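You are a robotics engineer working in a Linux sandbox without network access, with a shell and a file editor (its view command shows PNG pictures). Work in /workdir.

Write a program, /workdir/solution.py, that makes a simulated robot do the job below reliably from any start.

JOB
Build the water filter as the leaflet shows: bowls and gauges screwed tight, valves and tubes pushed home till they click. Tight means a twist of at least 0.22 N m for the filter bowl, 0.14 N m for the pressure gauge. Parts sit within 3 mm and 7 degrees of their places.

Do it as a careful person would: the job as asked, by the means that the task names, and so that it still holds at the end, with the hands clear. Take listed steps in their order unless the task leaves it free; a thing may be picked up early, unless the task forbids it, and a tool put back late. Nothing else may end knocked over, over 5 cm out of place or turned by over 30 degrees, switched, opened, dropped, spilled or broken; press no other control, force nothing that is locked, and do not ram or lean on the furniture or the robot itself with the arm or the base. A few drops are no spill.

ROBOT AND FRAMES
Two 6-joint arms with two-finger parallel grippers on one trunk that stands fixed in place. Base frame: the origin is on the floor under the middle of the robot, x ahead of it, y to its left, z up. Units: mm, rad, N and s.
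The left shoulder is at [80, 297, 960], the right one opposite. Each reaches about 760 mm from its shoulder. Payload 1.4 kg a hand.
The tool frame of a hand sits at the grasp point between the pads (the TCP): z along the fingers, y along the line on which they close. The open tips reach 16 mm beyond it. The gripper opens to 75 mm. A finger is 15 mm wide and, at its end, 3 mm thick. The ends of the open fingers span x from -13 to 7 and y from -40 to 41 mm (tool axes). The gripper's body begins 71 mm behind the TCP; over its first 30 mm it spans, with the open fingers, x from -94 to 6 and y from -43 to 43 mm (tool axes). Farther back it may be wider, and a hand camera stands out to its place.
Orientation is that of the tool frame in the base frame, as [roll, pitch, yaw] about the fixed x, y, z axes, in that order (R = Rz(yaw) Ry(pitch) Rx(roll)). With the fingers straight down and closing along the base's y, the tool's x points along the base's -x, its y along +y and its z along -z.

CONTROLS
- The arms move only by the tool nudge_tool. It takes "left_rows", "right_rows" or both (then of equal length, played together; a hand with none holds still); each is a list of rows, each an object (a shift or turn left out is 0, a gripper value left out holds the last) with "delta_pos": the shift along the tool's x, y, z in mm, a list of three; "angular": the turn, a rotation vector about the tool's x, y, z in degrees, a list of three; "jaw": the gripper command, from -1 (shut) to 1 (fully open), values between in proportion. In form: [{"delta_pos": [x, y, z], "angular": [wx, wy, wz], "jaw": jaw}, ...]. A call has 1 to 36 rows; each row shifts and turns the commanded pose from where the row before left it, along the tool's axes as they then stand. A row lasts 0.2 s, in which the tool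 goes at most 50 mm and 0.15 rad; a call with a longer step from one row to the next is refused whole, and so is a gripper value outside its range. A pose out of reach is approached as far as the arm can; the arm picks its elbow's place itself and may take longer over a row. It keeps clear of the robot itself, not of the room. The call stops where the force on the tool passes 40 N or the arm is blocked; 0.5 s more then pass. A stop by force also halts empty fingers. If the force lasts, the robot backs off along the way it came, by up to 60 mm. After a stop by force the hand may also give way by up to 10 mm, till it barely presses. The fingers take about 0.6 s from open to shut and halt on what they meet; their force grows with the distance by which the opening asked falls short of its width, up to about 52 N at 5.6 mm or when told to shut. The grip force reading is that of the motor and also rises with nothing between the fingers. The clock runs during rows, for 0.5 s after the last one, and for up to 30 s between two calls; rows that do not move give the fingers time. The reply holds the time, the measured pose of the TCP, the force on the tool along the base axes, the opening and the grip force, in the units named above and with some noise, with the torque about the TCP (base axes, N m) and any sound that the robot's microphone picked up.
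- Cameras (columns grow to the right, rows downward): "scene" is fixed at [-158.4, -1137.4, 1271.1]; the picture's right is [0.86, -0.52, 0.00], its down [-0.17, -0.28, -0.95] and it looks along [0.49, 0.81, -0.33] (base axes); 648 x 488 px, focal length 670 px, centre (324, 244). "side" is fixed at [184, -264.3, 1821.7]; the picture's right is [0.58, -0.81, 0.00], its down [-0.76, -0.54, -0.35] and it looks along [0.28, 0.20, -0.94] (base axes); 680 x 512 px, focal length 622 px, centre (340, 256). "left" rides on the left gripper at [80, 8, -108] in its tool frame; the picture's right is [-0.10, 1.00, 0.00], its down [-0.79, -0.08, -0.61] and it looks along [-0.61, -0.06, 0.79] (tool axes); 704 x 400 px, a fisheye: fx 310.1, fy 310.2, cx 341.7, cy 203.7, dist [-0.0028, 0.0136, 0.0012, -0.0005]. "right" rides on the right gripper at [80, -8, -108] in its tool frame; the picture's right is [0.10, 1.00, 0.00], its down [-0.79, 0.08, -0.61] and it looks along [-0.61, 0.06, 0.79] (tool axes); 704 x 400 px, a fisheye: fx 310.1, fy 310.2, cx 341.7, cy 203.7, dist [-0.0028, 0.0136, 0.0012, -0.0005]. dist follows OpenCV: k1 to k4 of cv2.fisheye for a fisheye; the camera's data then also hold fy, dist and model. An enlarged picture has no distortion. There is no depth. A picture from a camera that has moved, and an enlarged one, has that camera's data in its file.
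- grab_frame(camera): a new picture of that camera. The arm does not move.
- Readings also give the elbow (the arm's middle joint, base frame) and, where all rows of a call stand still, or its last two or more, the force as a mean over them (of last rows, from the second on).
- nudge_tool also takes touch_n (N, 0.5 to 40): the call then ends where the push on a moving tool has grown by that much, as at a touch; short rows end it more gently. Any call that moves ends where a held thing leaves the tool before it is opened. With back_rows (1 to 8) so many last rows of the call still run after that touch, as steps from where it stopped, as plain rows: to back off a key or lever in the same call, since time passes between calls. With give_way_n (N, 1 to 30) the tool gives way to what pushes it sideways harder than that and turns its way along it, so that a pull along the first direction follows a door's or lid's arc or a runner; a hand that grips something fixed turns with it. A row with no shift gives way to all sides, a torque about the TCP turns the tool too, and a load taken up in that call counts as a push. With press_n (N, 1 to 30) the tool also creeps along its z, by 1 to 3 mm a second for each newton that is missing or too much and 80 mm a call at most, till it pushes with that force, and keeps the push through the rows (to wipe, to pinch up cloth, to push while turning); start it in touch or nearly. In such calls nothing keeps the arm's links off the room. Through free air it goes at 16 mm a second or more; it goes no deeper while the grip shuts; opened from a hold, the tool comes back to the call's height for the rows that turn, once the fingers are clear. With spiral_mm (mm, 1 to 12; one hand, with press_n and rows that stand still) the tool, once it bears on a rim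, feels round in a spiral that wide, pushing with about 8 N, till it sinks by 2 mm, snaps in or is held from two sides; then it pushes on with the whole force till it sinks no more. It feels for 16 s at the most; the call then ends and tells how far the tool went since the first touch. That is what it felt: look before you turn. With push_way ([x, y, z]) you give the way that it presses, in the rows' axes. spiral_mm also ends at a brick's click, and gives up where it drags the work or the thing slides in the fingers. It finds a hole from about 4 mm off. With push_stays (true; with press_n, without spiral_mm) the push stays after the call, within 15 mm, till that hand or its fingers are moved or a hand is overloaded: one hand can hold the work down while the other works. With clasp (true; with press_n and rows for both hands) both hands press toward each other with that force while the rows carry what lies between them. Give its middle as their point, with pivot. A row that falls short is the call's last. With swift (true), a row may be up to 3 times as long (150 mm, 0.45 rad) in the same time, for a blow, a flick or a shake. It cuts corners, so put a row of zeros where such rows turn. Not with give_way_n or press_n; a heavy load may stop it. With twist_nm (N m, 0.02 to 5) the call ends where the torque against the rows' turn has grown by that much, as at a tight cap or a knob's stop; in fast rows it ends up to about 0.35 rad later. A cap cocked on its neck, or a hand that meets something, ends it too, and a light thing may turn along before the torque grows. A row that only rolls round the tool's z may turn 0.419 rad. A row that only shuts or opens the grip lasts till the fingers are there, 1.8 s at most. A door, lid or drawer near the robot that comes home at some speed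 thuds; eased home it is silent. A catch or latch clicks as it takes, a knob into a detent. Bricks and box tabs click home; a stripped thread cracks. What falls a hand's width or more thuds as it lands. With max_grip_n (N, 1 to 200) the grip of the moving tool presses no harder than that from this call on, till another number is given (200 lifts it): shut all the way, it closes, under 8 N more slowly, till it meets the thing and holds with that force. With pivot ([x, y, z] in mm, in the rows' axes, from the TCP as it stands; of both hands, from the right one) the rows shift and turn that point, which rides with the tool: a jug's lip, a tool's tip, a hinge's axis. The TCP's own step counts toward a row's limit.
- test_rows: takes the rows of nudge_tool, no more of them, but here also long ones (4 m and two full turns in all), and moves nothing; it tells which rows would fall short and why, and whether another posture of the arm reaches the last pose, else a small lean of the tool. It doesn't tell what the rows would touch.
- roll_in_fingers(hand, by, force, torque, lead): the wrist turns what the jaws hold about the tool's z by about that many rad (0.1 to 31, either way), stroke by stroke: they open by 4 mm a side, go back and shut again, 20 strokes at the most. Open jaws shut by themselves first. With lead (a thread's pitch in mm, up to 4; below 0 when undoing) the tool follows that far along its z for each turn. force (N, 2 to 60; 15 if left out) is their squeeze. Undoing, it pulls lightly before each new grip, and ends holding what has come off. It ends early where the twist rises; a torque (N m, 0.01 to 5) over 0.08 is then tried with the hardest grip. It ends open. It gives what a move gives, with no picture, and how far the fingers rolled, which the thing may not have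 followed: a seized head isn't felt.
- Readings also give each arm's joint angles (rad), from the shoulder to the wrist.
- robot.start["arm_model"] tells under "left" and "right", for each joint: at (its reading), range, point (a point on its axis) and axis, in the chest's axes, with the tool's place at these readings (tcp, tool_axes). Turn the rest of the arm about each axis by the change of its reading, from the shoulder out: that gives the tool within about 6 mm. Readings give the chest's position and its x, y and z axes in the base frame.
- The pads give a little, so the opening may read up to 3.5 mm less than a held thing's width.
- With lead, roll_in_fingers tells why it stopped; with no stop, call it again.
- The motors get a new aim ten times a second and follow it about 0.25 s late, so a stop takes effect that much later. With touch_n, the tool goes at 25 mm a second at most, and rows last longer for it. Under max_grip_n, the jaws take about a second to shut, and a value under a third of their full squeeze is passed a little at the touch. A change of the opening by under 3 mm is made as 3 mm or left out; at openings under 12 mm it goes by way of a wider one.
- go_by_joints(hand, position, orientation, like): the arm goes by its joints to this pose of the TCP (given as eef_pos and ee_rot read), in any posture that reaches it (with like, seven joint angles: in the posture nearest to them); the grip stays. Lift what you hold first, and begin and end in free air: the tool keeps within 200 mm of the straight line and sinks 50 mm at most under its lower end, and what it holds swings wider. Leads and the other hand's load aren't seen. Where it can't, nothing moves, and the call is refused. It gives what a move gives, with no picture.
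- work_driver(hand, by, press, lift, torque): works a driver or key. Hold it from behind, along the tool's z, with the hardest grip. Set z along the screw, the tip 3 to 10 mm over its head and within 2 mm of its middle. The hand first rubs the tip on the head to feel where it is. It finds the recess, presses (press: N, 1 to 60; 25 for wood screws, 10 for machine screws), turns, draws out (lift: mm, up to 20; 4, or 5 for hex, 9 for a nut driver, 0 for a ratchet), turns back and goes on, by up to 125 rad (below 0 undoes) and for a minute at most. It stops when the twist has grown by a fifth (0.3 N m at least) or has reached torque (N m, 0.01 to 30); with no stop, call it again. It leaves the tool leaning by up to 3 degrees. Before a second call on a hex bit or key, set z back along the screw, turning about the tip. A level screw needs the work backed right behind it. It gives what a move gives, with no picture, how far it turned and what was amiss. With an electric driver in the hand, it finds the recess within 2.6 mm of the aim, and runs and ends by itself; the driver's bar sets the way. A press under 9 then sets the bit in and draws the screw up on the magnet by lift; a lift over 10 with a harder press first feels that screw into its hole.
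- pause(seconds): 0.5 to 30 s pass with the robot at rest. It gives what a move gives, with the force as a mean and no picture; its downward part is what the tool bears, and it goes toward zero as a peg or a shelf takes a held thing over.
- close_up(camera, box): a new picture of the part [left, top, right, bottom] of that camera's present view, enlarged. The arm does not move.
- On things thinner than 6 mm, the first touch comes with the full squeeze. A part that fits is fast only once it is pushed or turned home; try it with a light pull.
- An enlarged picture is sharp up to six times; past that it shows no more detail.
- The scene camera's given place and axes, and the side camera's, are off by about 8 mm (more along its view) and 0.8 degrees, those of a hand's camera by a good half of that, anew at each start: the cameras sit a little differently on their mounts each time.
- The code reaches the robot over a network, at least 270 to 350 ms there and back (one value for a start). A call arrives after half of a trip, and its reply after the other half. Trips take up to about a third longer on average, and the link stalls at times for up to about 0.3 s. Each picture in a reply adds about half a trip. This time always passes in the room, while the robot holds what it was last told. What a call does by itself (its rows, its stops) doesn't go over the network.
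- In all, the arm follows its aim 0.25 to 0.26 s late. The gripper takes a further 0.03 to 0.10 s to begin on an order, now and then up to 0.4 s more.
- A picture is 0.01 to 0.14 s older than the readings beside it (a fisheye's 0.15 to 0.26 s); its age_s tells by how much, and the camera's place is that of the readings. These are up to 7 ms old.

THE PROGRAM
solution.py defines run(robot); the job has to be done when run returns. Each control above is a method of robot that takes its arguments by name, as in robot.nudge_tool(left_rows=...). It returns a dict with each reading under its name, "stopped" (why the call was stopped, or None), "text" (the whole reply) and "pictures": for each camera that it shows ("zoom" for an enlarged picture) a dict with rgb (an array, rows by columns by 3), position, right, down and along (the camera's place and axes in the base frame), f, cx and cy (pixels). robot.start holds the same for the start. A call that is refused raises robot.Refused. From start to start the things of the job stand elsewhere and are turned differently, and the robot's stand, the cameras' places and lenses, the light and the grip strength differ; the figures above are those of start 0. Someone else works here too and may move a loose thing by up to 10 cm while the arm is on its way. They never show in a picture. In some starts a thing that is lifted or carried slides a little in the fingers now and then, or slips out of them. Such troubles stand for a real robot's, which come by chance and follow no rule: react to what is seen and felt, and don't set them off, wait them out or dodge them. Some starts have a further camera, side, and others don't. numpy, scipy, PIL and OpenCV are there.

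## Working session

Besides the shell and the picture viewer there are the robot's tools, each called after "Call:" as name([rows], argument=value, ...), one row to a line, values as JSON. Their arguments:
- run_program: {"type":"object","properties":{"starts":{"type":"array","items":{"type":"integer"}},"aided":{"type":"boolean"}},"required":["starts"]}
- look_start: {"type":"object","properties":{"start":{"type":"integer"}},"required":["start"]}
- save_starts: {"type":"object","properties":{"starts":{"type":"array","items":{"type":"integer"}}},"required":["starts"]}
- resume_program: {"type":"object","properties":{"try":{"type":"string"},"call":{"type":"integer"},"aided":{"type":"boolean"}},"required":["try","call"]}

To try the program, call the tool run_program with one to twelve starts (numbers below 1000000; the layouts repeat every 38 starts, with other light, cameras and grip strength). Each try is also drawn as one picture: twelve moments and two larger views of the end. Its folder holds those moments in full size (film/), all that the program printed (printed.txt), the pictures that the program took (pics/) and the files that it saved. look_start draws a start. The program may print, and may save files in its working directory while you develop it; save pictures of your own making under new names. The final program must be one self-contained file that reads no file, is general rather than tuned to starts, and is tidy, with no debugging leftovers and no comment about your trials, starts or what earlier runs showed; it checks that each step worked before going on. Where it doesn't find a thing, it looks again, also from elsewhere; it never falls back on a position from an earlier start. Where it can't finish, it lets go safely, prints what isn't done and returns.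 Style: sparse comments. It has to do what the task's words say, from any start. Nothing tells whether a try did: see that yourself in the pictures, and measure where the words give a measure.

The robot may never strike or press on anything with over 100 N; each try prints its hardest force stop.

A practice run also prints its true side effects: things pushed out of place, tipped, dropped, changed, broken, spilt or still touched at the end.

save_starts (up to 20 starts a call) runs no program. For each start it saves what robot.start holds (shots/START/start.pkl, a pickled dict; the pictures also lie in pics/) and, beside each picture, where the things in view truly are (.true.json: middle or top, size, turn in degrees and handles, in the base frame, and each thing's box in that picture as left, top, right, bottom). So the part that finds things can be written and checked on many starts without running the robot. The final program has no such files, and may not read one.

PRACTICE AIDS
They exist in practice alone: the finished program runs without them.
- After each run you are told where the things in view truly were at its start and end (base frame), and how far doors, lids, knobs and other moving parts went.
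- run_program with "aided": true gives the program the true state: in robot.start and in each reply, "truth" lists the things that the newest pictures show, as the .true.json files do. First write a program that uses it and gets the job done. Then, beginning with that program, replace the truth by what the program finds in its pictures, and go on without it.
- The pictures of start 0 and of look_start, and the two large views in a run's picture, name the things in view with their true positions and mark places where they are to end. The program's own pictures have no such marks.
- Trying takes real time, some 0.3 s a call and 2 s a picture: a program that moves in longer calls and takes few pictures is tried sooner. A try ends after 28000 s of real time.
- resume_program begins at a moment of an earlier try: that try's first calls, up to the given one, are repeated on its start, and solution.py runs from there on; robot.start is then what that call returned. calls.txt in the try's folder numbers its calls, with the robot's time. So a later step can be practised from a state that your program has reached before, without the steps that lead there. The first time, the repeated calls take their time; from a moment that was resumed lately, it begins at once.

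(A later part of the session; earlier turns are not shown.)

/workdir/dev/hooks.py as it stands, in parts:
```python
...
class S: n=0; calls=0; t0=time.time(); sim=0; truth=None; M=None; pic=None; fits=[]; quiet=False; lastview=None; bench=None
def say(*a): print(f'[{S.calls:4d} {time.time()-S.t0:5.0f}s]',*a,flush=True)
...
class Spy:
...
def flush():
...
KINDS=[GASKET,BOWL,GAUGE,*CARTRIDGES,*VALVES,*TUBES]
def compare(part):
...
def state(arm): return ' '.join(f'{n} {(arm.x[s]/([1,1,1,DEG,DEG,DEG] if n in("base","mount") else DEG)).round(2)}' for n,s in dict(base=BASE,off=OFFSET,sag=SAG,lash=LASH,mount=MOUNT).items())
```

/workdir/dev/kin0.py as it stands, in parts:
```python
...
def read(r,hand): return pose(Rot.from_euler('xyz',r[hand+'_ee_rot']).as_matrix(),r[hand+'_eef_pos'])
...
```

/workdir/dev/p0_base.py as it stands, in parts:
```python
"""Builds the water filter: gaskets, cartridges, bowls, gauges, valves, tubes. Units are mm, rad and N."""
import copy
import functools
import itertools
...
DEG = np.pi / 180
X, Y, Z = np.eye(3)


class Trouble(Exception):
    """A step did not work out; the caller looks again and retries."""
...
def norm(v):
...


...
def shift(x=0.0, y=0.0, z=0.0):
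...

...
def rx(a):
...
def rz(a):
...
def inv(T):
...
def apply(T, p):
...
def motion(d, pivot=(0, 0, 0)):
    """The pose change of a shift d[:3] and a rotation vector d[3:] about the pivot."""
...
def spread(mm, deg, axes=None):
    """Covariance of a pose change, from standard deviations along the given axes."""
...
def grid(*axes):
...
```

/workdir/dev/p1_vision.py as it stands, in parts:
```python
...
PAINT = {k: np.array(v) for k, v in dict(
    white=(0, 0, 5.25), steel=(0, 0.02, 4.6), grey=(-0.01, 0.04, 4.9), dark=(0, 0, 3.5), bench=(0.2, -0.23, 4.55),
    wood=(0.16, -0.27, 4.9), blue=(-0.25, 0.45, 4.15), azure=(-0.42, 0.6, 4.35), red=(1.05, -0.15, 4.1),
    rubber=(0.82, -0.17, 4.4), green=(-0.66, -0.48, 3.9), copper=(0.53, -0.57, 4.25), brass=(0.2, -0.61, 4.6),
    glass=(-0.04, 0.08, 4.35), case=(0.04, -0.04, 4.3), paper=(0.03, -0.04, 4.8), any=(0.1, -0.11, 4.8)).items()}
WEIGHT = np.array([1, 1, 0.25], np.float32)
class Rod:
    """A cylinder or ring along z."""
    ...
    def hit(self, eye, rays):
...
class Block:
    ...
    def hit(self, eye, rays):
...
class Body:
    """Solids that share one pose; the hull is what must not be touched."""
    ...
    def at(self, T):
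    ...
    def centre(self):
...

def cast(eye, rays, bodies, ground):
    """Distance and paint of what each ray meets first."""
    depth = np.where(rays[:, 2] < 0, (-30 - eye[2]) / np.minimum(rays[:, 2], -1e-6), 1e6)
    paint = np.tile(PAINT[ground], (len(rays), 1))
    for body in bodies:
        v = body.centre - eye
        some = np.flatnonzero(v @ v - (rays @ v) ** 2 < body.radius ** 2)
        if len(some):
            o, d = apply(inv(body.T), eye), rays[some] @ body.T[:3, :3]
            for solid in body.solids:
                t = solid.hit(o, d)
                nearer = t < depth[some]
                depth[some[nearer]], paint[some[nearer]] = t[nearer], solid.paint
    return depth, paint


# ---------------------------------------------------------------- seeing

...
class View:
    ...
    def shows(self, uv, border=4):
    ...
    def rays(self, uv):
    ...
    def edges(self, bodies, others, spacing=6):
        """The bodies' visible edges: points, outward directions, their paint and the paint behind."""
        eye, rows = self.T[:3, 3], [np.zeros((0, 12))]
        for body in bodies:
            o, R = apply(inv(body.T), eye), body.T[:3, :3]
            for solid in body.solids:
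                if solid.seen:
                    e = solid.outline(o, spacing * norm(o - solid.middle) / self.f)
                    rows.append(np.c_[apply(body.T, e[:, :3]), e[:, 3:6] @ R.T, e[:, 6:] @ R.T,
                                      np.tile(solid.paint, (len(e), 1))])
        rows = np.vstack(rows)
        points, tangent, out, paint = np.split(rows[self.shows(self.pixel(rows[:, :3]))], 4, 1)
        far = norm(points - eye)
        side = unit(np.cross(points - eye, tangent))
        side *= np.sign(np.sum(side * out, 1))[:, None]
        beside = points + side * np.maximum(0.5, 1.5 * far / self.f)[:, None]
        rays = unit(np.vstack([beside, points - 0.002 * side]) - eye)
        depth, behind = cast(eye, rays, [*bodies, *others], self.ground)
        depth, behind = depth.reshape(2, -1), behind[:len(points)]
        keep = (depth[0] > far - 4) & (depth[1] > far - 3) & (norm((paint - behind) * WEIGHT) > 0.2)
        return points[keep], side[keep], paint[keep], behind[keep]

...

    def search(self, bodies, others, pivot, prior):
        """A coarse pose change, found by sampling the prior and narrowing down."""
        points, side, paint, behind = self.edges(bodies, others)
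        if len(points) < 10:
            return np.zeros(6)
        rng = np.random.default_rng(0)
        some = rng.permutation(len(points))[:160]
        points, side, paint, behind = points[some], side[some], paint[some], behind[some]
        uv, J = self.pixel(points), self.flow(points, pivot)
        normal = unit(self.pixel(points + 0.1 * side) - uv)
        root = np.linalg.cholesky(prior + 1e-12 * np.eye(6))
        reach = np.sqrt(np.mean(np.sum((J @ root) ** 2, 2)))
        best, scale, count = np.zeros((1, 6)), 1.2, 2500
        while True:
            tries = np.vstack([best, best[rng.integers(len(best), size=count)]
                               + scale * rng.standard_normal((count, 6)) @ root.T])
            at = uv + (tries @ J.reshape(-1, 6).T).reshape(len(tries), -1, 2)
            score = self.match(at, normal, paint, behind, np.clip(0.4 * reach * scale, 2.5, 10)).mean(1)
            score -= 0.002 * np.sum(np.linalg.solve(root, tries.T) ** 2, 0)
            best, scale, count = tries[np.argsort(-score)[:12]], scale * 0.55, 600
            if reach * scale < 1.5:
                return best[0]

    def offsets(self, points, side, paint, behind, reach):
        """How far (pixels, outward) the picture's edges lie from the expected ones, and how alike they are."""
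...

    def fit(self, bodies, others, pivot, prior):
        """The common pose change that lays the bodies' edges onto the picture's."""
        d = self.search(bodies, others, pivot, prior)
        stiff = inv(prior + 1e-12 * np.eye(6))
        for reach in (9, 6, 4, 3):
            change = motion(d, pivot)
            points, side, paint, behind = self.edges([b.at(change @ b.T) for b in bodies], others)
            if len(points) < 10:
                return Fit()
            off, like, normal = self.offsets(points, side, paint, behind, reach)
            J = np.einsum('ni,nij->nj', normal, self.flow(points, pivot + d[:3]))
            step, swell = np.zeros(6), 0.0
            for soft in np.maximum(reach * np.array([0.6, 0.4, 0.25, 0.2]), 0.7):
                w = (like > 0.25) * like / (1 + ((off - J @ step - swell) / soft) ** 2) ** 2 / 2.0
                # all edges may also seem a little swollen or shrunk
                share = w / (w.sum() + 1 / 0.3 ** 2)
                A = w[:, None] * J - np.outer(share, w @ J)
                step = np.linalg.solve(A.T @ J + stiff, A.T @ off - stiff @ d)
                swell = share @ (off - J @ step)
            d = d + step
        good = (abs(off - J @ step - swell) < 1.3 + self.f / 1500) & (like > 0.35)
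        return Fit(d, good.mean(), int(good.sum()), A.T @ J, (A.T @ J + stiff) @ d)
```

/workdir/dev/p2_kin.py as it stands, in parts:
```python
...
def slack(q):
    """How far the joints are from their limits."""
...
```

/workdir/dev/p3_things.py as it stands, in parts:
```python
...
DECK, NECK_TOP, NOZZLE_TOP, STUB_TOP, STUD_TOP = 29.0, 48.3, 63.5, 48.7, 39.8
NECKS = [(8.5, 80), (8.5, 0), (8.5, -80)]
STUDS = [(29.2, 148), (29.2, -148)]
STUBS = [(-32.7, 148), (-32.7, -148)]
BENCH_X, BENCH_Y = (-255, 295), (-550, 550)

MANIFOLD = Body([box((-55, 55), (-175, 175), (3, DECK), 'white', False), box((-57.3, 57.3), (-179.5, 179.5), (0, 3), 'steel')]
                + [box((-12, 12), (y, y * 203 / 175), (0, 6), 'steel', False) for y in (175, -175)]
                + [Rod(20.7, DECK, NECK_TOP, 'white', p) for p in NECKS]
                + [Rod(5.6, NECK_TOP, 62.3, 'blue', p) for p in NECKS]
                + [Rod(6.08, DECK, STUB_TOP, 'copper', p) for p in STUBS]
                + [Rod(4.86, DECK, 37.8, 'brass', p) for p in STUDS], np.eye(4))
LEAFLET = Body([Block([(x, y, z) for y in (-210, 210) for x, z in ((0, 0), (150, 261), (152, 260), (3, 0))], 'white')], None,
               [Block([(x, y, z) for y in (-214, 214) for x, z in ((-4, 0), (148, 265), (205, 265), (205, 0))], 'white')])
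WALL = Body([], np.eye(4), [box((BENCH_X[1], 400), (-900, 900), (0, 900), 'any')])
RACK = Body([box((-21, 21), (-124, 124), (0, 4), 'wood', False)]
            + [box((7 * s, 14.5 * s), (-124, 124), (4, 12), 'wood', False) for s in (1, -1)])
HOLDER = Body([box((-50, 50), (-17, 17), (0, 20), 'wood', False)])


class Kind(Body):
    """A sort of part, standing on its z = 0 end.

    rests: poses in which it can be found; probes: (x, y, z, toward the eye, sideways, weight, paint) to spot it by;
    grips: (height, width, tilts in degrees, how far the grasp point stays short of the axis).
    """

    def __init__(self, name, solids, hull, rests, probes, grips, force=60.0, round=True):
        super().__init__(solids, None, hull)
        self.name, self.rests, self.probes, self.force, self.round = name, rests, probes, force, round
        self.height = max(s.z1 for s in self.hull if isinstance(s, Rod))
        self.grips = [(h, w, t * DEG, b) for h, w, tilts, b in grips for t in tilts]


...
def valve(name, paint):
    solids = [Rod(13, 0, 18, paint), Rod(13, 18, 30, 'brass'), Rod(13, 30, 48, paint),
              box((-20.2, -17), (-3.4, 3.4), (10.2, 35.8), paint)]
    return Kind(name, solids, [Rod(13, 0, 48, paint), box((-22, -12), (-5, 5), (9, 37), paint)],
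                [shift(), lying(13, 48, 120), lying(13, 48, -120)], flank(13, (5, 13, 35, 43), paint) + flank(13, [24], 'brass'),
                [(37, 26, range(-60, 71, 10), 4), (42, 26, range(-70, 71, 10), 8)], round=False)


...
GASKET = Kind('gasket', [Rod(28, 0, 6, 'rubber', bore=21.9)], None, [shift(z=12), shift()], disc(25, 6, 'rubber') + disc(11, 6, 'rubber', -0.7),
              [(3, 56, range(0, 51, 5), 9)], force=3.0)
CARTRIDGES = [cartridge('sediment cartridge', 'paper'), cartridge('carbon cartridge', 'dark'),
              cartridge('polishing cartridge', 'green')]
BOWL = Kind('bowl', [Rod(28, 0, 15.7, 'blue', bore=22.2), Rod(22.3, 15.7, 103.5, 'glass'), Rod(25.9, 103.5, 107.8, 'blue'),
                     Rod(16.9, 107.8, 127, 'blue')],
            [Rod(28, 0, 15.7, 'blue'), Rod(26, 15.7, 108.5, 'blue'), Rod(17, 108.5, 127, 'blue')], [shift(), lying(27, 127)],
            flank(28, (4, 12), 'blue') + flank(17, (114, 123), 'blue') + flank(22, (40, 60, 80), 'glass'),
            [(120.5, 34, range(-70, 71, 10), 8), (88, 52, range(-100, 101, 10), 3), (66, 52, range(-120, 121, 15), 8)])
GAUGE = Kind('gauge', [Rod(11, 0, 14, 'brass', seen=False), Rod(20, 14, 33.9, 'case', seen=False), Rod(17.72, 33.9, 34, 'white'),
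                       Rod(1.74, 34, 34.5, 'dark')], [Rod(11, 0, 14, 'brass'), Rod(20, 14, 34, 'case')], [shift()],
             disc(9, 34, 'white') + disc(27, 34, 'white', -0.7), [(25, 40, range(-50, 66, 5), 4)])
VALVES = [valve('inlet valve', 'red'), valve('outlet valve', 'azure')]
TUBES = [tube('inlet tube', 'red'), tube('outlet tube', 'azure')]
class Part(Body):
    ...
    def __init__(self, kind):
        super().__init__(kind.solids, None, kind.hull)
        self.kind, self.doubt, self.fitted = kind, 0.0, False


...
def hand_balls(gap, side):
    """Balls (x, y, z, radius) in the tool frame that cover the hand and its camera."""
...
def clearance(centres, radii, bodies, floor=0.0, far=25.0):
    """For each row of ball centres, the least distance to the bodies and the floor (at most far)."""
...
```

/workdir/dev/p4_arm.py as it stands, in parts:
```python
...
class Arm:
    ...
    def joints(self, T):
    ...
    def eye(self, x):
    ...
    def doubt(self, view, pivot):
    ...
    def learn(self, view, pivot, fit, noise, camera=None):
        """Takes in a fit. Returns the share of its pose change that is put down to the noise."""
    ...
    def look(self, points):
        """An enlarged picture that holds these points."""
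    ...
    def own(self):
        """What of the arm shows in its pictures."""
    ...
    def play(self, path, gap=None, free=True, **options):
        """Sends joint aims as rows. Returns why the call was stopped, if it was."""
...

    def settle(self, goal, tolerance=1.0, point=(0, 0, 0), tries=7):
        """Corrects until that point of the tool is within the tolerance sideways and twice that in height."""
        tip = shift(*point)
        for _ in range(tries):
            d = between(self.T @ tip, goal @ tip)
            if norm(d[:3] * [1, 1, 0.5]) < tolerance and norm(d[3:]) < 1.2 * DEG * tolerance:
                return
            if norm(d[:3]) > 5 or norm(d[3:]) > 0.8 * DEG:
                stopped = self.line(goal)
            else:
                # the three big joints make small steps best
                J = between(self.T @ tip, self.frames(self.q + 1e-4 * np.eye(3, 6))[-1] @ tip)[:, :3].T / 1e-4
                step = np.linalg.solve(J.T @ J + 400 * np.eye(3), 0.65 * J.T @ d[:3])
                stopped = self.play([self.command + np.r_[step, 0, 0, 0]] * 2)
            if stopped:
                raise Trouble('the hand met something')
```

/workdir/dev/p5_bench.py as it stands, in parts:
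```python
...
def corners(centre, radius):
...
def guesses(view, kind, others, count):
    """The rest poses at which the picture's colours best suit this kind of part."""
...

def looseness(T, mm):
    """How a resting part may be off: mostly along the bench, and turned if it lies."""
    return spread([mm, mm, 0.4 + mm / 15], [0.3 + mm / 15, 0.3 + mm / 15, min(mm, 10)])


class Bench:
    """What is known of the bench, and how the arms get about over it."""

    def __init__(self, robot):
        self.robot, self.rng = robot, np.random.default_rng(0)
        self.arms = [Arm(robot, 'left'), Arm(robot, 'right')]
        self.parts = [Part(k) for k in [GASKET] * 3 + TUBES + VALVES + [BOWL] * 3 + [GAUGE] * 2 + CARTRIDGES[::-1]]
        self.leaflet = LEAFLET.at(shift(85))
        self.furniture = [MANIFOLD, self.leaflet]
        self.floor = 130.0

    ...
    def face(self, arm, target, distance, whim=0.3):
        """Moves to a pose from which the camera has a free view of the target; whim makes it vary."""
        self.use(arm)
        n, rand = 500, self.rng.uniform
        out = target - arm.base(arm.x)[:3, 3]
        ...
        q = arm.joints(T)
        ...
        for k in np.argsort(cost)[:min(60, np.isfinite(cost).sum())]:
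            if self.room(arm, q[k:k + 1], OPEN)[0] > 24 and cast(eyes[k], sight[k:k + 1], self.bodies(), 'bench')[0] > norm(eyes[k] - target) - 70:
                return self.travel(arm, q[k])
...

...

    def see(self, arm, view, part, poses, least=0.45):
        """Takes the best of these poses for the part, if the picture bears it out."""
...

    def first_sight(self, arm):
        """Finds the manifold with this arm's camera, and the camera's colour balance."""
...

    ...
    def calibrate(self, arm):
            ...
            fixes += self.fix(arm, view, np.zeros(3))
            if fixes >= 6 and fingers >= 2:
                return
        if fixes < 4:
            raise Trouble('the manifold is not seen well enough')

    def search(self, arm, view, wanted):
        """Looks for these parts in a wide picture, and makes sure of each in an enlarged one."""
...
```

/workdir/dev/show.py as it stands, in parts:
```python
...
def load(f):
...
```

View /tmp/m.png

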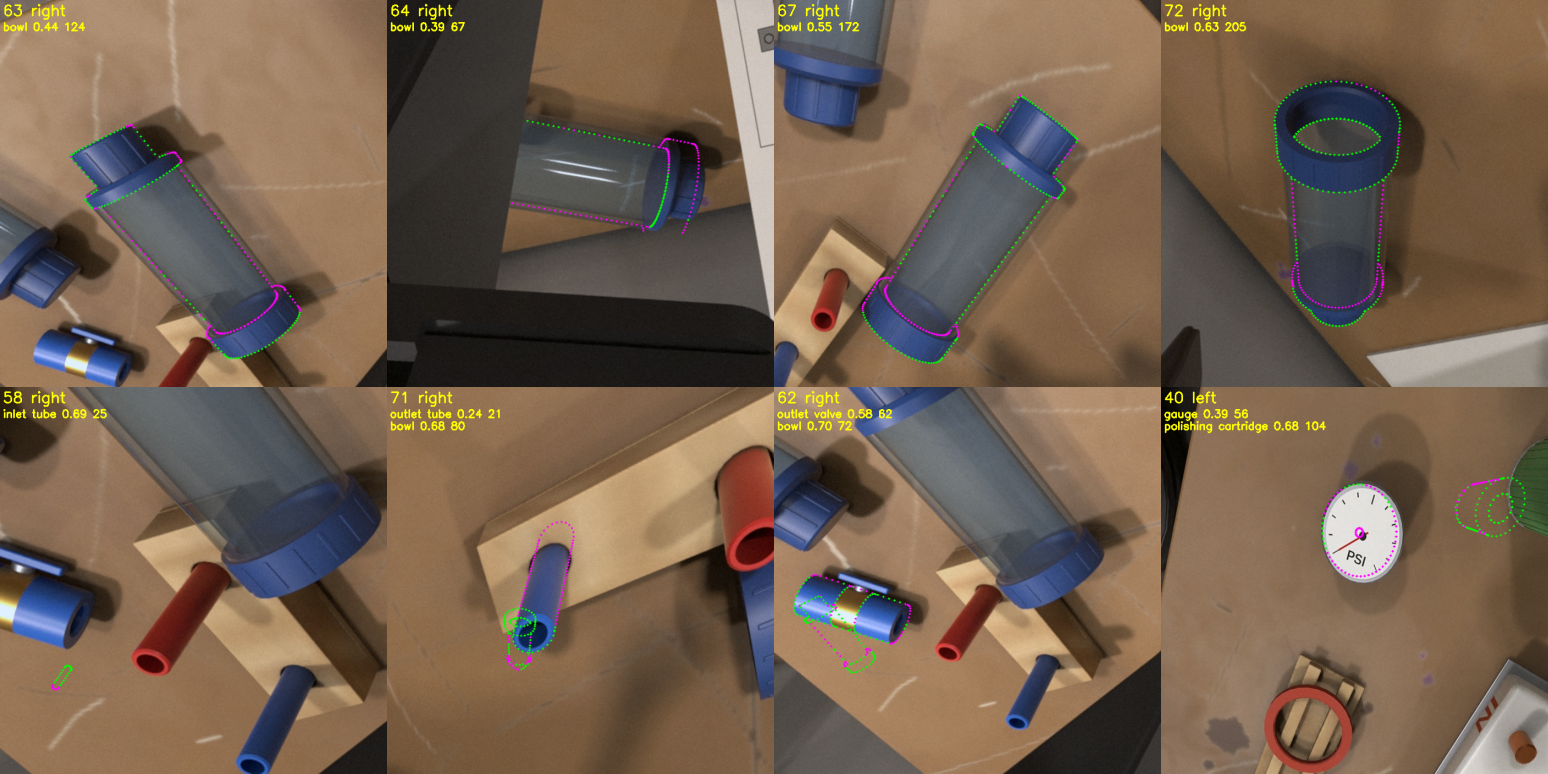

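```bash
cd /workdir/dev; python3 - <<'EOF'
def sub(f,*pairs):
    s=open(f).read()
    for a,b in zip(pairs[::2],pairs[1::2]):
        assert a in s,(f,a); s=s.replace(a,b)
    open(f,'w').write(s)
s=open('p1_vision.py').read()
a=s.index('def cast('); b=s.index('# ---------------------------------------------------------------- seeing')
s=s[:a]+'''def cast(eye, rays, bodies, ground='bench'):
    """Distance and paint of what each ray meets first, and whether it passes through glass."""
    depth = np.where(rays[:, 2] < 0, (-5 - eye[2]) / np.minimum(rays[:, 2], -1e-6), 1e6)
    end = eye + rays * depth[:, None]
    inside = (end[:, :1] > BENCH_X[0]) & (end[:, :1] < BENCH_X[1]) & (abs(end[:, 1:2]) < BENCH_Y[1])
    paint, glass, depth = np.where(inside, PAINT[ground], PAINT['any']), np.full(len(rays), np.inf), depth + 30
    for body in bodies:
        v = body.centre - eye
        some = np.flatnonzero(v @ v - (rays @ v) ** 2 < body.radius ** 2)
        if len(some):
            o, d = apply(inv(body.T), eye), rays[some] @ body.T[:3, :3]
            for solid in body.solids:
                t = solid.hit(o, d)
                if solid.paint is PAINT['glass']:
                    glass[some] = np.minimum(glass[some], t)
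                else:
                    nearer = t < depth[some]
                    depth[some[nearer]], paint[some[nearer]] = t[nearer], solid.paint
    return depth, paint, glass < depth


'''+s[b:]
open('p1_vision.py','w').write(s)
sub('p1_vision.py',"""        depth, behind = cast(eye, rays, [*bodies, *others], self.ground)
        depth, behind = depth.reshape(2, -1), behind[:len(points)]
        keep = (depth[0] > far - 4) & (depth[1] > far - 3) & (norm((paint - behind) * WEIGHT) > 0.2)
""","""        depth, behind, veiled = cast(eye, rays, [*bodies, *others], self.ground)
        depth, behind, veiled = depth.reshape(2, -1), behind[:len(points)], veiled.reshape(2, -1, 1)
        keep = (depth[0] > far - 4) & (depth[1] > far - 3) & (norm((paint - behind) * WEIGHT) > 0.2)
        behind, paint = (p + v * 0.6 * (PAINT['glass'] - p) for p, v in zip((behind, paint), veiled))
""","any=(0.1, -0.11, 4.8)","any=(0.08, -0.09, 4.6)",
"    def fit(self","""    def agreement(self, body, others):
        \"\"\"How many of the body's edge points should show, and how many do.\"\"\"
        edges = self.edges([body], others, 3)
        if len(edges[0]) == 0:
            return 0, 0.0
        off, like, _ = self.offsets(*edges, 4)
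        return len(off), np.sum(np.minimum(2 * like, 1) * np.exp(-off ** 2 / 6))

    def fit(self""")
sub('p0_base.py',"X, Y, Z = np.eye(3)\n","X, Y, Z = np.eye(3)\nBENCH_X, BENCH_Y = (-255, 295), (-550, 550)\n")
sub('p3_things.py',"BENCH_X, BENCH_Y = (-255, 295), (-550, 550)\n","","Rod(22.3, 15.7, 103.5, 'glass')","Rod(24, 15.7, 103.5, 'glass', seen=False)",
"HOLDER = ","STUMP = Body([Rod(17, 0, 20, 'wood', seen=False)])\nHOLDER = ",
"""        self.grips = [(h, w, t * DEG, b) for h, w, tilts, b in grips for t in tilts]
""","""        grips = np.array([(h, w, t * DEG, b) for h, w, tilts, b in grips for t in tilts])
        self.levels, self.widths, self.tilts, short = grips.T
        self.grasps = shift(z=self.levels[:, None]) @ aim(HEADINGS, self.tilts[:, None]) @ shift(z=-short[:, None])
""","class Kind(Body)","HEADINGS = np.arange(24) * 15 * DEG\n\n\nclass Kind(Body)",
"[(37, 26, range(-60, 71, 10), 4), (42, 26, range(-70, 71, 10), 8)]","[(37, 26, range(-60, 71, 10), 4), (42, 26, range(-70, 71, 10), 8), (7, 26, range(120, 241, 20), 8)]",
"self.kind, self.doubt, self.fitted = kind, 0.0, False","self.kind, self.doubt, self.fitted, self.sure = kind, 0.0, False, kind.round")
s=open('p5_bench.py').read()
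a=s.index('def looseness('); b=s.index('class Bench:')
s=s[:a]+'''def looseness(kind, T, mm):
    """How a resting part may be off: mostly along the bench, and turned if that shows."""
    spin = 0.01 if kind.round and abs(T[2, 2]) > 0.7 else min(1.5 * mm, 10)
    return spread([mm, mm, 0.4 + mm / 15], [0.3 + mm / 15, 0.3 + mm / 15, spin])


def lever_ways(kind, T):
    """The rest poses that look alike but for a valve's lever."""
    middle = apply(T, [0, 0, kind.height / 2])
    if kind.round:
        return [T]
    if abs(T[2, 2]) > 0.7:
        return [T @ rz(a) for a in HEADINGS[::2]]
    return [shift(*middle[:2]) @ rz(np.arctan2(T[1, 2], T[0, 2])) @ rest for rest in kind.rests[1:]]


'''+s[b:]
a=s.index('    def see(self'); b=s.index('    def first_sight(')
s=s[:a]+'''    def around(self, arm, part, T):
        """What may hide the part or lie behind it; a tube stands in something."""
        foot = [STUMP.at(shift(*T[:2, 3]))] if part.kind in TUBES and T[2, 2] > 0.7 and T[2, 3] > 2 else []
        return self.bodies(part) + arm.own() + foot

    def see(self, arm, view, part, poses, least=0.45):
        """Takes the best of these poses for the part, if the picture bears it out."""
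        best = None
        for T in poses:
            pivot, noise = apply(T, part.middle), looseness(part.kind, T, part.doubt)
            prior = 2 * arm.doubt(view, pivot) + noise + spread(1.0, 0.5)
            fit = view.fit([part.at(T)], self.around(arm, part, T), pivot, prior)
            apart = clearance((pivot + fit.step[:3])[None, None], 0, self.bodies(part), -10)[0] > 1
            if apart and fit.share > least and fit.count > 40 and (not best or fit.share > best[0].share):
                best = fit, T, pivot, noise
        if best:
            fit, T, pivot, noise = best
            part.T = motion(arm.learn(view, pivot, fit, noise + spread(0.5, 0.5)), pivot) @ T
            part.T = self.right_way(view, part, part.T, self.around(arm, part, T))
        return best is not None

    def right_way(self, view, part, T, others):
        """Tells a valve's ends apart by its lever, which reaches farther toward the lower one."""
        if part.sure:
            return T
        ways = [T, T @ shift(z=part.kind.height) @ rx(np.pi)]
        kept, flipped = (view.agreement(part.at(way), others)[1] for way in ways)
        part.sure = abs(kept - flipped) > 8
        return ways[int(flipped > kept + 2)]

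'''+s[b:]
a=s.index('    def search(self')
s=s[:a]+'''    def search(self, arm, view, wanted, least):
        """Looks for these parts in a wide picture, and makes sure of each in an enlarged one."""
        for kind in dict.fromkeys(p.kind for p in wanted):
            missing, found = [p for p in wanted if p.kind is kind and p.T is None], []
            for T in guesses(view, kind, self.bodies(), len(missing) + 3) if missing else []:
                pivot = apply(T, kind.middle)
                fit = view.fit([kind.at(T)], self.around(arm, missing[0], T), pivot, arm.doubt(view, pivot) + looseness(kind, T, 7))
                if fit.share > least - 0.1 and fit.count > 12:
                    found.append((fit.share, motion(fit.step * [1, 1, 0, 0, 0, 1], pivot) @ T))
            for _, T in sorted(found, key=lambda f: -f[0]):
                if missing and clearance(apply(T, [[kind.middle]]), 0, self.bodies(), -10)[0] > 1:
                    missing[0].doubt, missing[0].sure = 5.0, kind.round
                    closer = arm.look(corners(apply(T, kind.middle), 1.2 * kind.radius + 15))
                    if self.see(arm, closer, missing[0], lever_ways(kind, T), least):
                        missing.pop(0)

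    def survey(self, near=None, rounds=4):
        """Looks over the bench until every part is found."""
        wanted = [p for p in self.parts if p.T is None]
        places = np.array([(x, y * s, 20) for s in (1, -1) for x, y in ((-120, 110), (-130, 380), (110, 390))], float)
        if near is not None:
            places = np.vstack([[*near[:2], 20], places[np.argsort(norm(places - near))]])
        self.floor = 130.0
        for turn, place in itertools.product(range(rounds), places):
            if all(p.T is not None for p in wanted):
                break
            arm = self.arms[int(place[1] < 0)]
            with contextlib.suppress(Trouble):
                self.face(arm, place, 360 - 30 * turn, 0.3 + turn)
                self.search(arm, arm.look(corners(place, 220)), wanted, max(0.6 - 0.06 * turn, 0.45))
        self.floor = 0.0

    def find_furniture(self):
        """Places the rack under the gaskets and the holder round the tubes, and finds the leaflet."""
        for body, kinds, across in ((RACK, [GASKET], 90), (HOLDER, TUBES, 0)):
            spots = [p.T[:3, 3] for p in self.parts if p.kind in kinds and p.T is not None and p.T[2, 3] > 2]
            if len(spots) > 1:
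                a, b = max(itertools.combinations(spots, 2), key=lambda ends: norm(ends[0] - ends[1]))
                self.furniture.append(body.at(shift(*(a + b)[:2] / 2) @ rz(np.arctan2(b[1] - a[1], b[0] - a[0]) + across * DEG)))

    def see_leaflet(self, arm, view):
        pivot = self.leaflet.T[:3, 3]
        fit = view.fit([self.leaflet], [MANIFOLD] + arm.own(), pivot, spread([6, 20, 0.3], [0.1, 0.1, 2]))
        if fit.share > 0.5 and fit.count > 25:
            self.leaflet.T = motion(fit.step * [1, 1, 0, 0, 0, 1], pivot) @ self.leaflet.T


'''
open('p5_bench.py','w').write(s)
sub('p5_bench.py',"[GASKET] * 3 + TUBES + VALVES + [BOWL] * 3 + [GAUGE] * 2 + CARTRIDGES[::-1]","[GASKET] * 3 + [BOWL] * 3 + VALVES + TUBES + CARTRIDGES[::-1] + [GAUGE] * 2",
", self.bodies(), 'bench')[0]",", self.bodies())[0]",
"""            if fixes >= 6 and fingers >= 2:
                return
        if fixes < 4:
            raise Trouble('the manifold is not seen well enough')
""","""            if fixes >= 6 and fingers >= 2:
                break
        if fixes < 4:
            raise Trouble('the manifold is not seen well enough')
        self.see_leaflet(arm, arm.look(np.array([(60, -260, 0), (60, 260, 0), (170, 0, 130)])))
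""")
sub('p0_base.py',"import copy\n","import contextlib\nimport copy\n")
sub('p4_arm.py',"    def settle(",'''    def grip(self, force):
        self.play([self.command], 0.0, max_grip_n=force)
        self.play([self.command] * 2)

    def settle(''')
EOF
cat > p6_plan.py <<'EOF'
# ---------------------------------------------------------------- choosing grasps

STANDOFF, SPARE = 48.0, 13.0


class Seat:
    """Where a part is to end; it enters its fitting that much higher, and is brought in lift above the seat."""

    def __init__(self, kind, at, z, entry, lift, twist=0.0):
        self.kind, self.T, self.entry, self.lift, self.twist, self.part = kind, shift(*at, z), entry, lift, twist, None


def seats():
    """The leaflet's steps, in order."""
    return ([Seat(GASKET, p, DECK, 19.3, 45) for p in NECKS]
            + [Seat(k, p, NECK_TOP, 15.2, 30) for k, p in zip(CARTRIDGES, NECKS)]
            + [Seat(BOWL, p, DECK + 6, 13.3, 112, 0.22) for p in NECKS]
            + [Seat(GAUGE, p, DECK, 10.8, 26, 0.14) for p in STUDS]
            + [Seat(k, p, DECK + 4, 15.7, 30) for k, p in zip(VALVES, STUBS)]
            + [Seat(k, p, DECK + 37, 15, 30) for k, p in zip(TUBES, STUBS)])


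def penalty(value, bad, good):
    return np.where(value > bad, 3 * np.maximum((good - value) / (good - bad), 0) ** 2, np.inf)


@functools.cache
def possible(kind):
    """Which grasps leave the hand clear of the part itself."""
    free = np.zeros(kind.grasps.shape[:2], bool)
    for k, width in enumerate(kind.widths):
        poses = [(kind.grasps[k], width + 1, 0.2), (kind.grasps[k] @ shift(z=-15), width + SPARE, 2)]
        free[k] = np.all([clearance(apply(T, hand_balls(gap, 0)[:, :3]), hand_balls(gap, 0)[:, 3], [kind.at(np.eye(4))], -1e3) > least
                          for T, gap, least in poses], 0)
    return free


class Planner:
    """Finds the way of a part to its seat, by up to two rests on the bench."""

    def __init__(self, bench, part):
        self.bench, self.part, self.kind = bench, part, part.kind
        steep = np.minimum(abs(self.kind.tilts), abs(np.pi - self.kind.tilts))
        self.each = (1 + 0.3 * steep ** 2)[:, None]

    def over_bench(self, T):
        balls = hand_balls(self.kind.widths.max() + SPARE, 0)
        low = (T @ self.kind.grasps)[..., 2, :] @ np.c_[balls[:, :3], np.ones(len(balls))].T - balls[:, 3]
        return possible(self.kind) & (low.min(-1) > 1)

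    def reach(self, T, allowed, lift=30.0):
        """Cost of each hand, grip and heading for the part at T, by the joints alone."""
        cost, tools = np.full((2, *allowed.shape), np.inf), T @ self.kind.grasps[allowed]
        for side, arm in enumerate(self.bench.arms):
            margin = slack(arm.joints(tools))
            some = margin > 0.1
            for way in (shift(z=lift) @ tools[some], tools[some] @ shift(z=-STANDOFF)):
                margin[some] = np.minimum(margin[some], slack(arm.joints(way)) + 0.02)
            cost[side][allowed] = penalty(margin, 0.1, 0.45)
        return cost

    def crowding(self, T, cost, ways):
        """Adds the cost of what stands near the hand at T and after these moves (up, back)."""
        bodies = self.bench.bodies(self.part) + [WALL]
        for side, arm in enumerate(self.bench.arms):
            for width in np.unique(self.kind.widths):
                some = np.isfinite(cost[side]) & (self.kind.widths == width)[:, None]
                if some.any():
                    tools = T @ self.kind.grasps[some]
                    room = [clearance(*arm.balls(arm.joints(shift(z=up) @ tools @ shift(z=-back)), width + (SPARE if up == 0 else 0)),
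                                      bodies, -4, 12) for up, back in ways]
                    cost[side][some] += penalty(np.min(room, 0), 1.5, 10)
        return cost

    def handling(self, T, lift=30.0):
        ways = [(0, 0), (0, STANDOFF / 2), (0, STANDOFF), (lift / 2, 0), (lift, 0)]
        return self.crowding(T, self.reach(T, self.over_bench(T), lift), ways)

    def turnable(self, T):
        """Cost of holding the part at T, and for how many steps of heading a hand can turn it clockwise from there."""
        cost = self.crowding(T, self.reach(T, self.over_bench(T), 8.0), [(0, 0)])
        return cost, np.cumprod([np.roll(cost, k, -1) < 3 for k in range(1, 8)], 0).sum(0)

    def finishing(self, seat):
        cost = self.handling(seat.T, seat.lift) + 1.5 * self.each
        if seat.twist:
            steps = self.turnable(seat.T)[1]
            cost += np.where(steps > 1, 9 / np.maximum(steps, 1), np.inf) + 5 * (self.kind.widths > 45)[:, None]
        return cost

    def rests(self, lying):
        """Free places to put the part down: poses, their rough costs, and the cost of using them."""
        kind, radius = self.kind, self.kind.radius if lying else self.kind.widths.max() / 2
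        step = 90 if lying else 40
        x, y = grid(np.arange(BENCH_X[0] + radius + 22, 200, step), np.arange(-480, 481, step + 10))
        room = clearance(np.c_[x, y, 0 * x + 3][:, None], radius, self.bench.bodies(self.part), -1e3, 60)
        ways = [rz(a) @ rest for rest in kind.rests if rest[2, 2] < 0.5 for a in HEADINGS[::2]] if lying else [shift()]
        for way in ways:
            allowed = self.over_bench(way) if lying or kind.round else np.repeat(self.over_bench(way).any(1)[:, None], 24, 1)
            for k in np.flatnonzero(room > 16):
                T = shift(x[k], y[k]) @ way
                cost, price = self.reach(T, allowed), 1 + lying + 20 / room[k] + 8 * (kind in TUBES)
                for j in range(0, 24, 24 if lying or kind.round else 2):
                    yield T @ rz(HEADINGS[j]), np.where(self.over_bench(way) if j == 0 else possible(kind), np.roll(cost, -j, -1), np.inf), price

    def plan(self, seat):
        """The next move: total cost, arm, grip, and the headings and pose for taking and leaving."""
        def least(cost):
            return cost.min(-1, keepdims=True) if self.kind.round else cost

        start, end = self.handling(self.part.T), self.finishing(seat)
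        poses, costs, prices, exact = [seat.T], [end], [0.0], {0}
        for wider in (None, False, True):
            for T, cost, price in self.rests(wider) if wider is not None else []:
                if np.isfinite(cost).any():
                    poses.append(T), costs.append(cost.astype(np.float32)), prices.append(price)
            table = np.array([least(c) for c in costs], np.float32)
            for _ in range(80):
                # onward[n][k]: the least cost from resting at place k, with n more moves at most
                onward = [np.r_[0, [np.inf] * (len(poses) - 1)]]
                leave = [table[0]]
                for _ in range(2):
                    onward.append(np.r_[0, (table[1:] + self.each + leave[-1]).min((1, 2, 3), initial=np.inf) + prices[1:]])
                    leave.append((table + onward[-1][:, None, None, None]).min(0))
                here, way = least(start), []
                for n in (2, 1, 0):
                    total = here + self.each + leave[n]
                    grip = np.unravel_index(np.argmin(total), total.shape)
                    way.append((total[grip], grip, int(np.argmin(table[(slice(None), *grip)] + onward[n]))))
                    here = table[way[-1][2]]
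                    if way[-1][2] == 0:
                        break
                rough = {k for *_, k in way} - exact
                if not rough or np.isinf(way[0][0]):
                    break
                for k in rough:
                    costs[k] = self.handling(poses[k])
                    table[k] = least(costs[k])
                exact |= rough
            total, (side, grip, heading), k = way[0]
            if not rough and total < least(end).min() + {None: 4.5, False: 11, True: np.inf}[wider]:
                take, put = (c[side, grip].argmin() if self.kind.round else heading for c in (start, costs[k]))
                return total, self.bench.arms[side], grip, take, put, None if k == 0 else poses[k]
        raise Trouble('no way to take it there')


EOF
cat > ../solution.py <<'EOF'
import sys
sys.path.insert(0,'/workdir/dev')
from hooks import *
def run(robot):
    b=Bench(Spy(robot))
    try:
        for arm in b.arms:
            b.calibrate(arm); say(state(arm))
        b.survey(rounds=2); b.find_furniture()
        for p in b.parts: say('RES',p.kind.name,None if p.T is None else p.centre.round(1),compare(p),p.sure)
        say('RES',[f.T[:2,[0,3]].round(2).tolist() for f in b.furniture[1:]])
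        save(b)
    finally: flush()
EOF
cat >> hooks.py <<'EOF'
import io
REG=[*KINDS,*[k.solids for k in KINDS],*[k.hull for k in KINDS],MANIFOLD,LEAFLET.solids,LEAFLET.hull,RACK.solids,HOLDER.solids]
def save(b):
    class P(pickle.Pickler):
        def persistent_id(s,o):
            if isinstance(o,Spy): return -1
            return next((i for i,r in enumerate(REG) if r is o),None) if isinstance(o,(list,Body)) else None
    for a in b.arms: a.reply={k:v for k,v in a.reply.items() if k!='pictures'}
    with open(f'state{S.calls:04d}.pkl','wb') as f: P(f).dump((b,S.calls,S.M))
def restore(path,robot=None):
    class U(pickle.Unpickler):
        def persistent_load(s,i): return robot if i==-1 else REG[i]
    b,S.calls,S.M=U(open(path,'rb')).load(); S.bench=b
    for p in b.parts: Body.__init__(p,p.kind.solids,p.T,p.kind.hull)
    return b
EOF
python3 -c "
from hooks import *
for k in KINDS: print(k.name,possible(k).sum(1))"
```

```text
gasket [24 24 24 24 24 24 24 24 24 24 24]
bowl [ 0 24 24 24 24 24 24 24 24 24 24 24 24 24 24 24 24 24 24 24 24 24 24 24 24 24 24 24 24 24 24 24 24 24 24 24 24 24 24 24 24 24 24 24 24 24 24 24 24 24 24 24 24]
gauge [24 24 24 24 24 24 24 24 24 24 24 24 24 24 24 24 24 24 24 24 24 24 24 24]
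sediment cartridge [24 24 24 24 24 24 24 24 24 24 24 24 24 24 24 24 24 24 24 24 24 24 24 24 24 24 24 24 24]
carbon cartridge [24 24 24 24 24 24 24 24 24 24 24 24 24 24 24 24 24 24 24 24 24 24 24 24 24 24 24 24 24]
polishing cartridge [24 24 24 24 24 24 24 24 24 24 24 24 24 24 24 24 24 24 24 24 24 24 24 24 24 24 24 24 24]
inlet valve [ 6  6  8  8  8  8 10 10 10 12 12 10  8  8 10 10  8 10 12 10 12 12 12 12 14 14 14 16 14  8  8 10 10 12 12 10]
outlet valve [ 6  6  8  8  8  8 10 10 10 12 12 10  8  8 10 10  8 10 12 10 12 12 12 12 14 14 14 16 14  8  8 10 10 12 12 10]
inlet tube [24 24 24 24 24 24 24 24 24 24 24 24 24 24 24 24 24 24 24 24 24 24 24 24 24]
outlet tube [24 24 24 24 24 24 24 24 24 24 24 24 24 24 24 24 24 24 24 24 24 24 24 24 24]
```

```bash
cd /workdir; ls; ls dev; wc -l dev/*.py; cat solution.py
```

```text
__pycache__
dev
lm.py
mont.py
pics
runs
shots
solution.py
start0
tab.py
__pycache__
a1.py
ba0.py
ba1.py
ba2.py
c1.py
cams006.pkl
dv.py
f1.py
f2.py
g3.py
g4.py
g5.py
geo.py
hooks.py
kc.py
kc2.py
kc_fn.py
kin0.py
p0_base.py
p1_vision.py
p2_kin.py
p3_things.py
p4_arm.py
p5_bench.py
p6_plan.py
r1.py
rec.py
show.py
v1.py
v2.py
wb.py
   21 dev/a1.py
   23 dev/ba0.py
   19 dev/ba1.py
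   10 dev/ba2.py
   21 dev/c1.py
   18 dev/dv.py
    8 dev/f1.py
   27 dev/f2.py
   42 dev/g3.py
   11 dev/g4.py
   25 dev/g5.py
   32 dev/geo.py
   78 dev/hooks.py
   38 dev/kc.py
   35 dev/kc2.py
   15 dev/kc_fn.py
   76 dev/kin0.py
  102 dev/p0_base.py
  302 dev/p1_vision.py
   55 dev/p2_kin.py
  148 dev/p3_things.py
  198 dev/p4_arm.py
  295 dev/p5_bench.py
  146 dev/p6_plan.py
   18 dev/r1.py
   10 dev/rec.py
   22 dev/show.py
   11 dev/v1.py
   22 dev/v2.py
   12 dev/wb.py
 1840 total
import sys
sys.path.insert(0,'/workdir/dev')
from hooks import *
def run(robot):
    b=Bench(Spy(robot))
    try:
        for arm in b.arms:
            b.calibrate(arm); say(state(arm))
        b.survey(rounds=2); b.find_furniture()
        for p in b.parts: say('RES',p.kind.name,None if p.T is None else p.centre.round(1),compare(p),p.sure)
        say('RES',[f.T[:2,[0,3]].round(2).tolist() for f in b.furniture[1:]])
        save(b)
    finally: flush()
```

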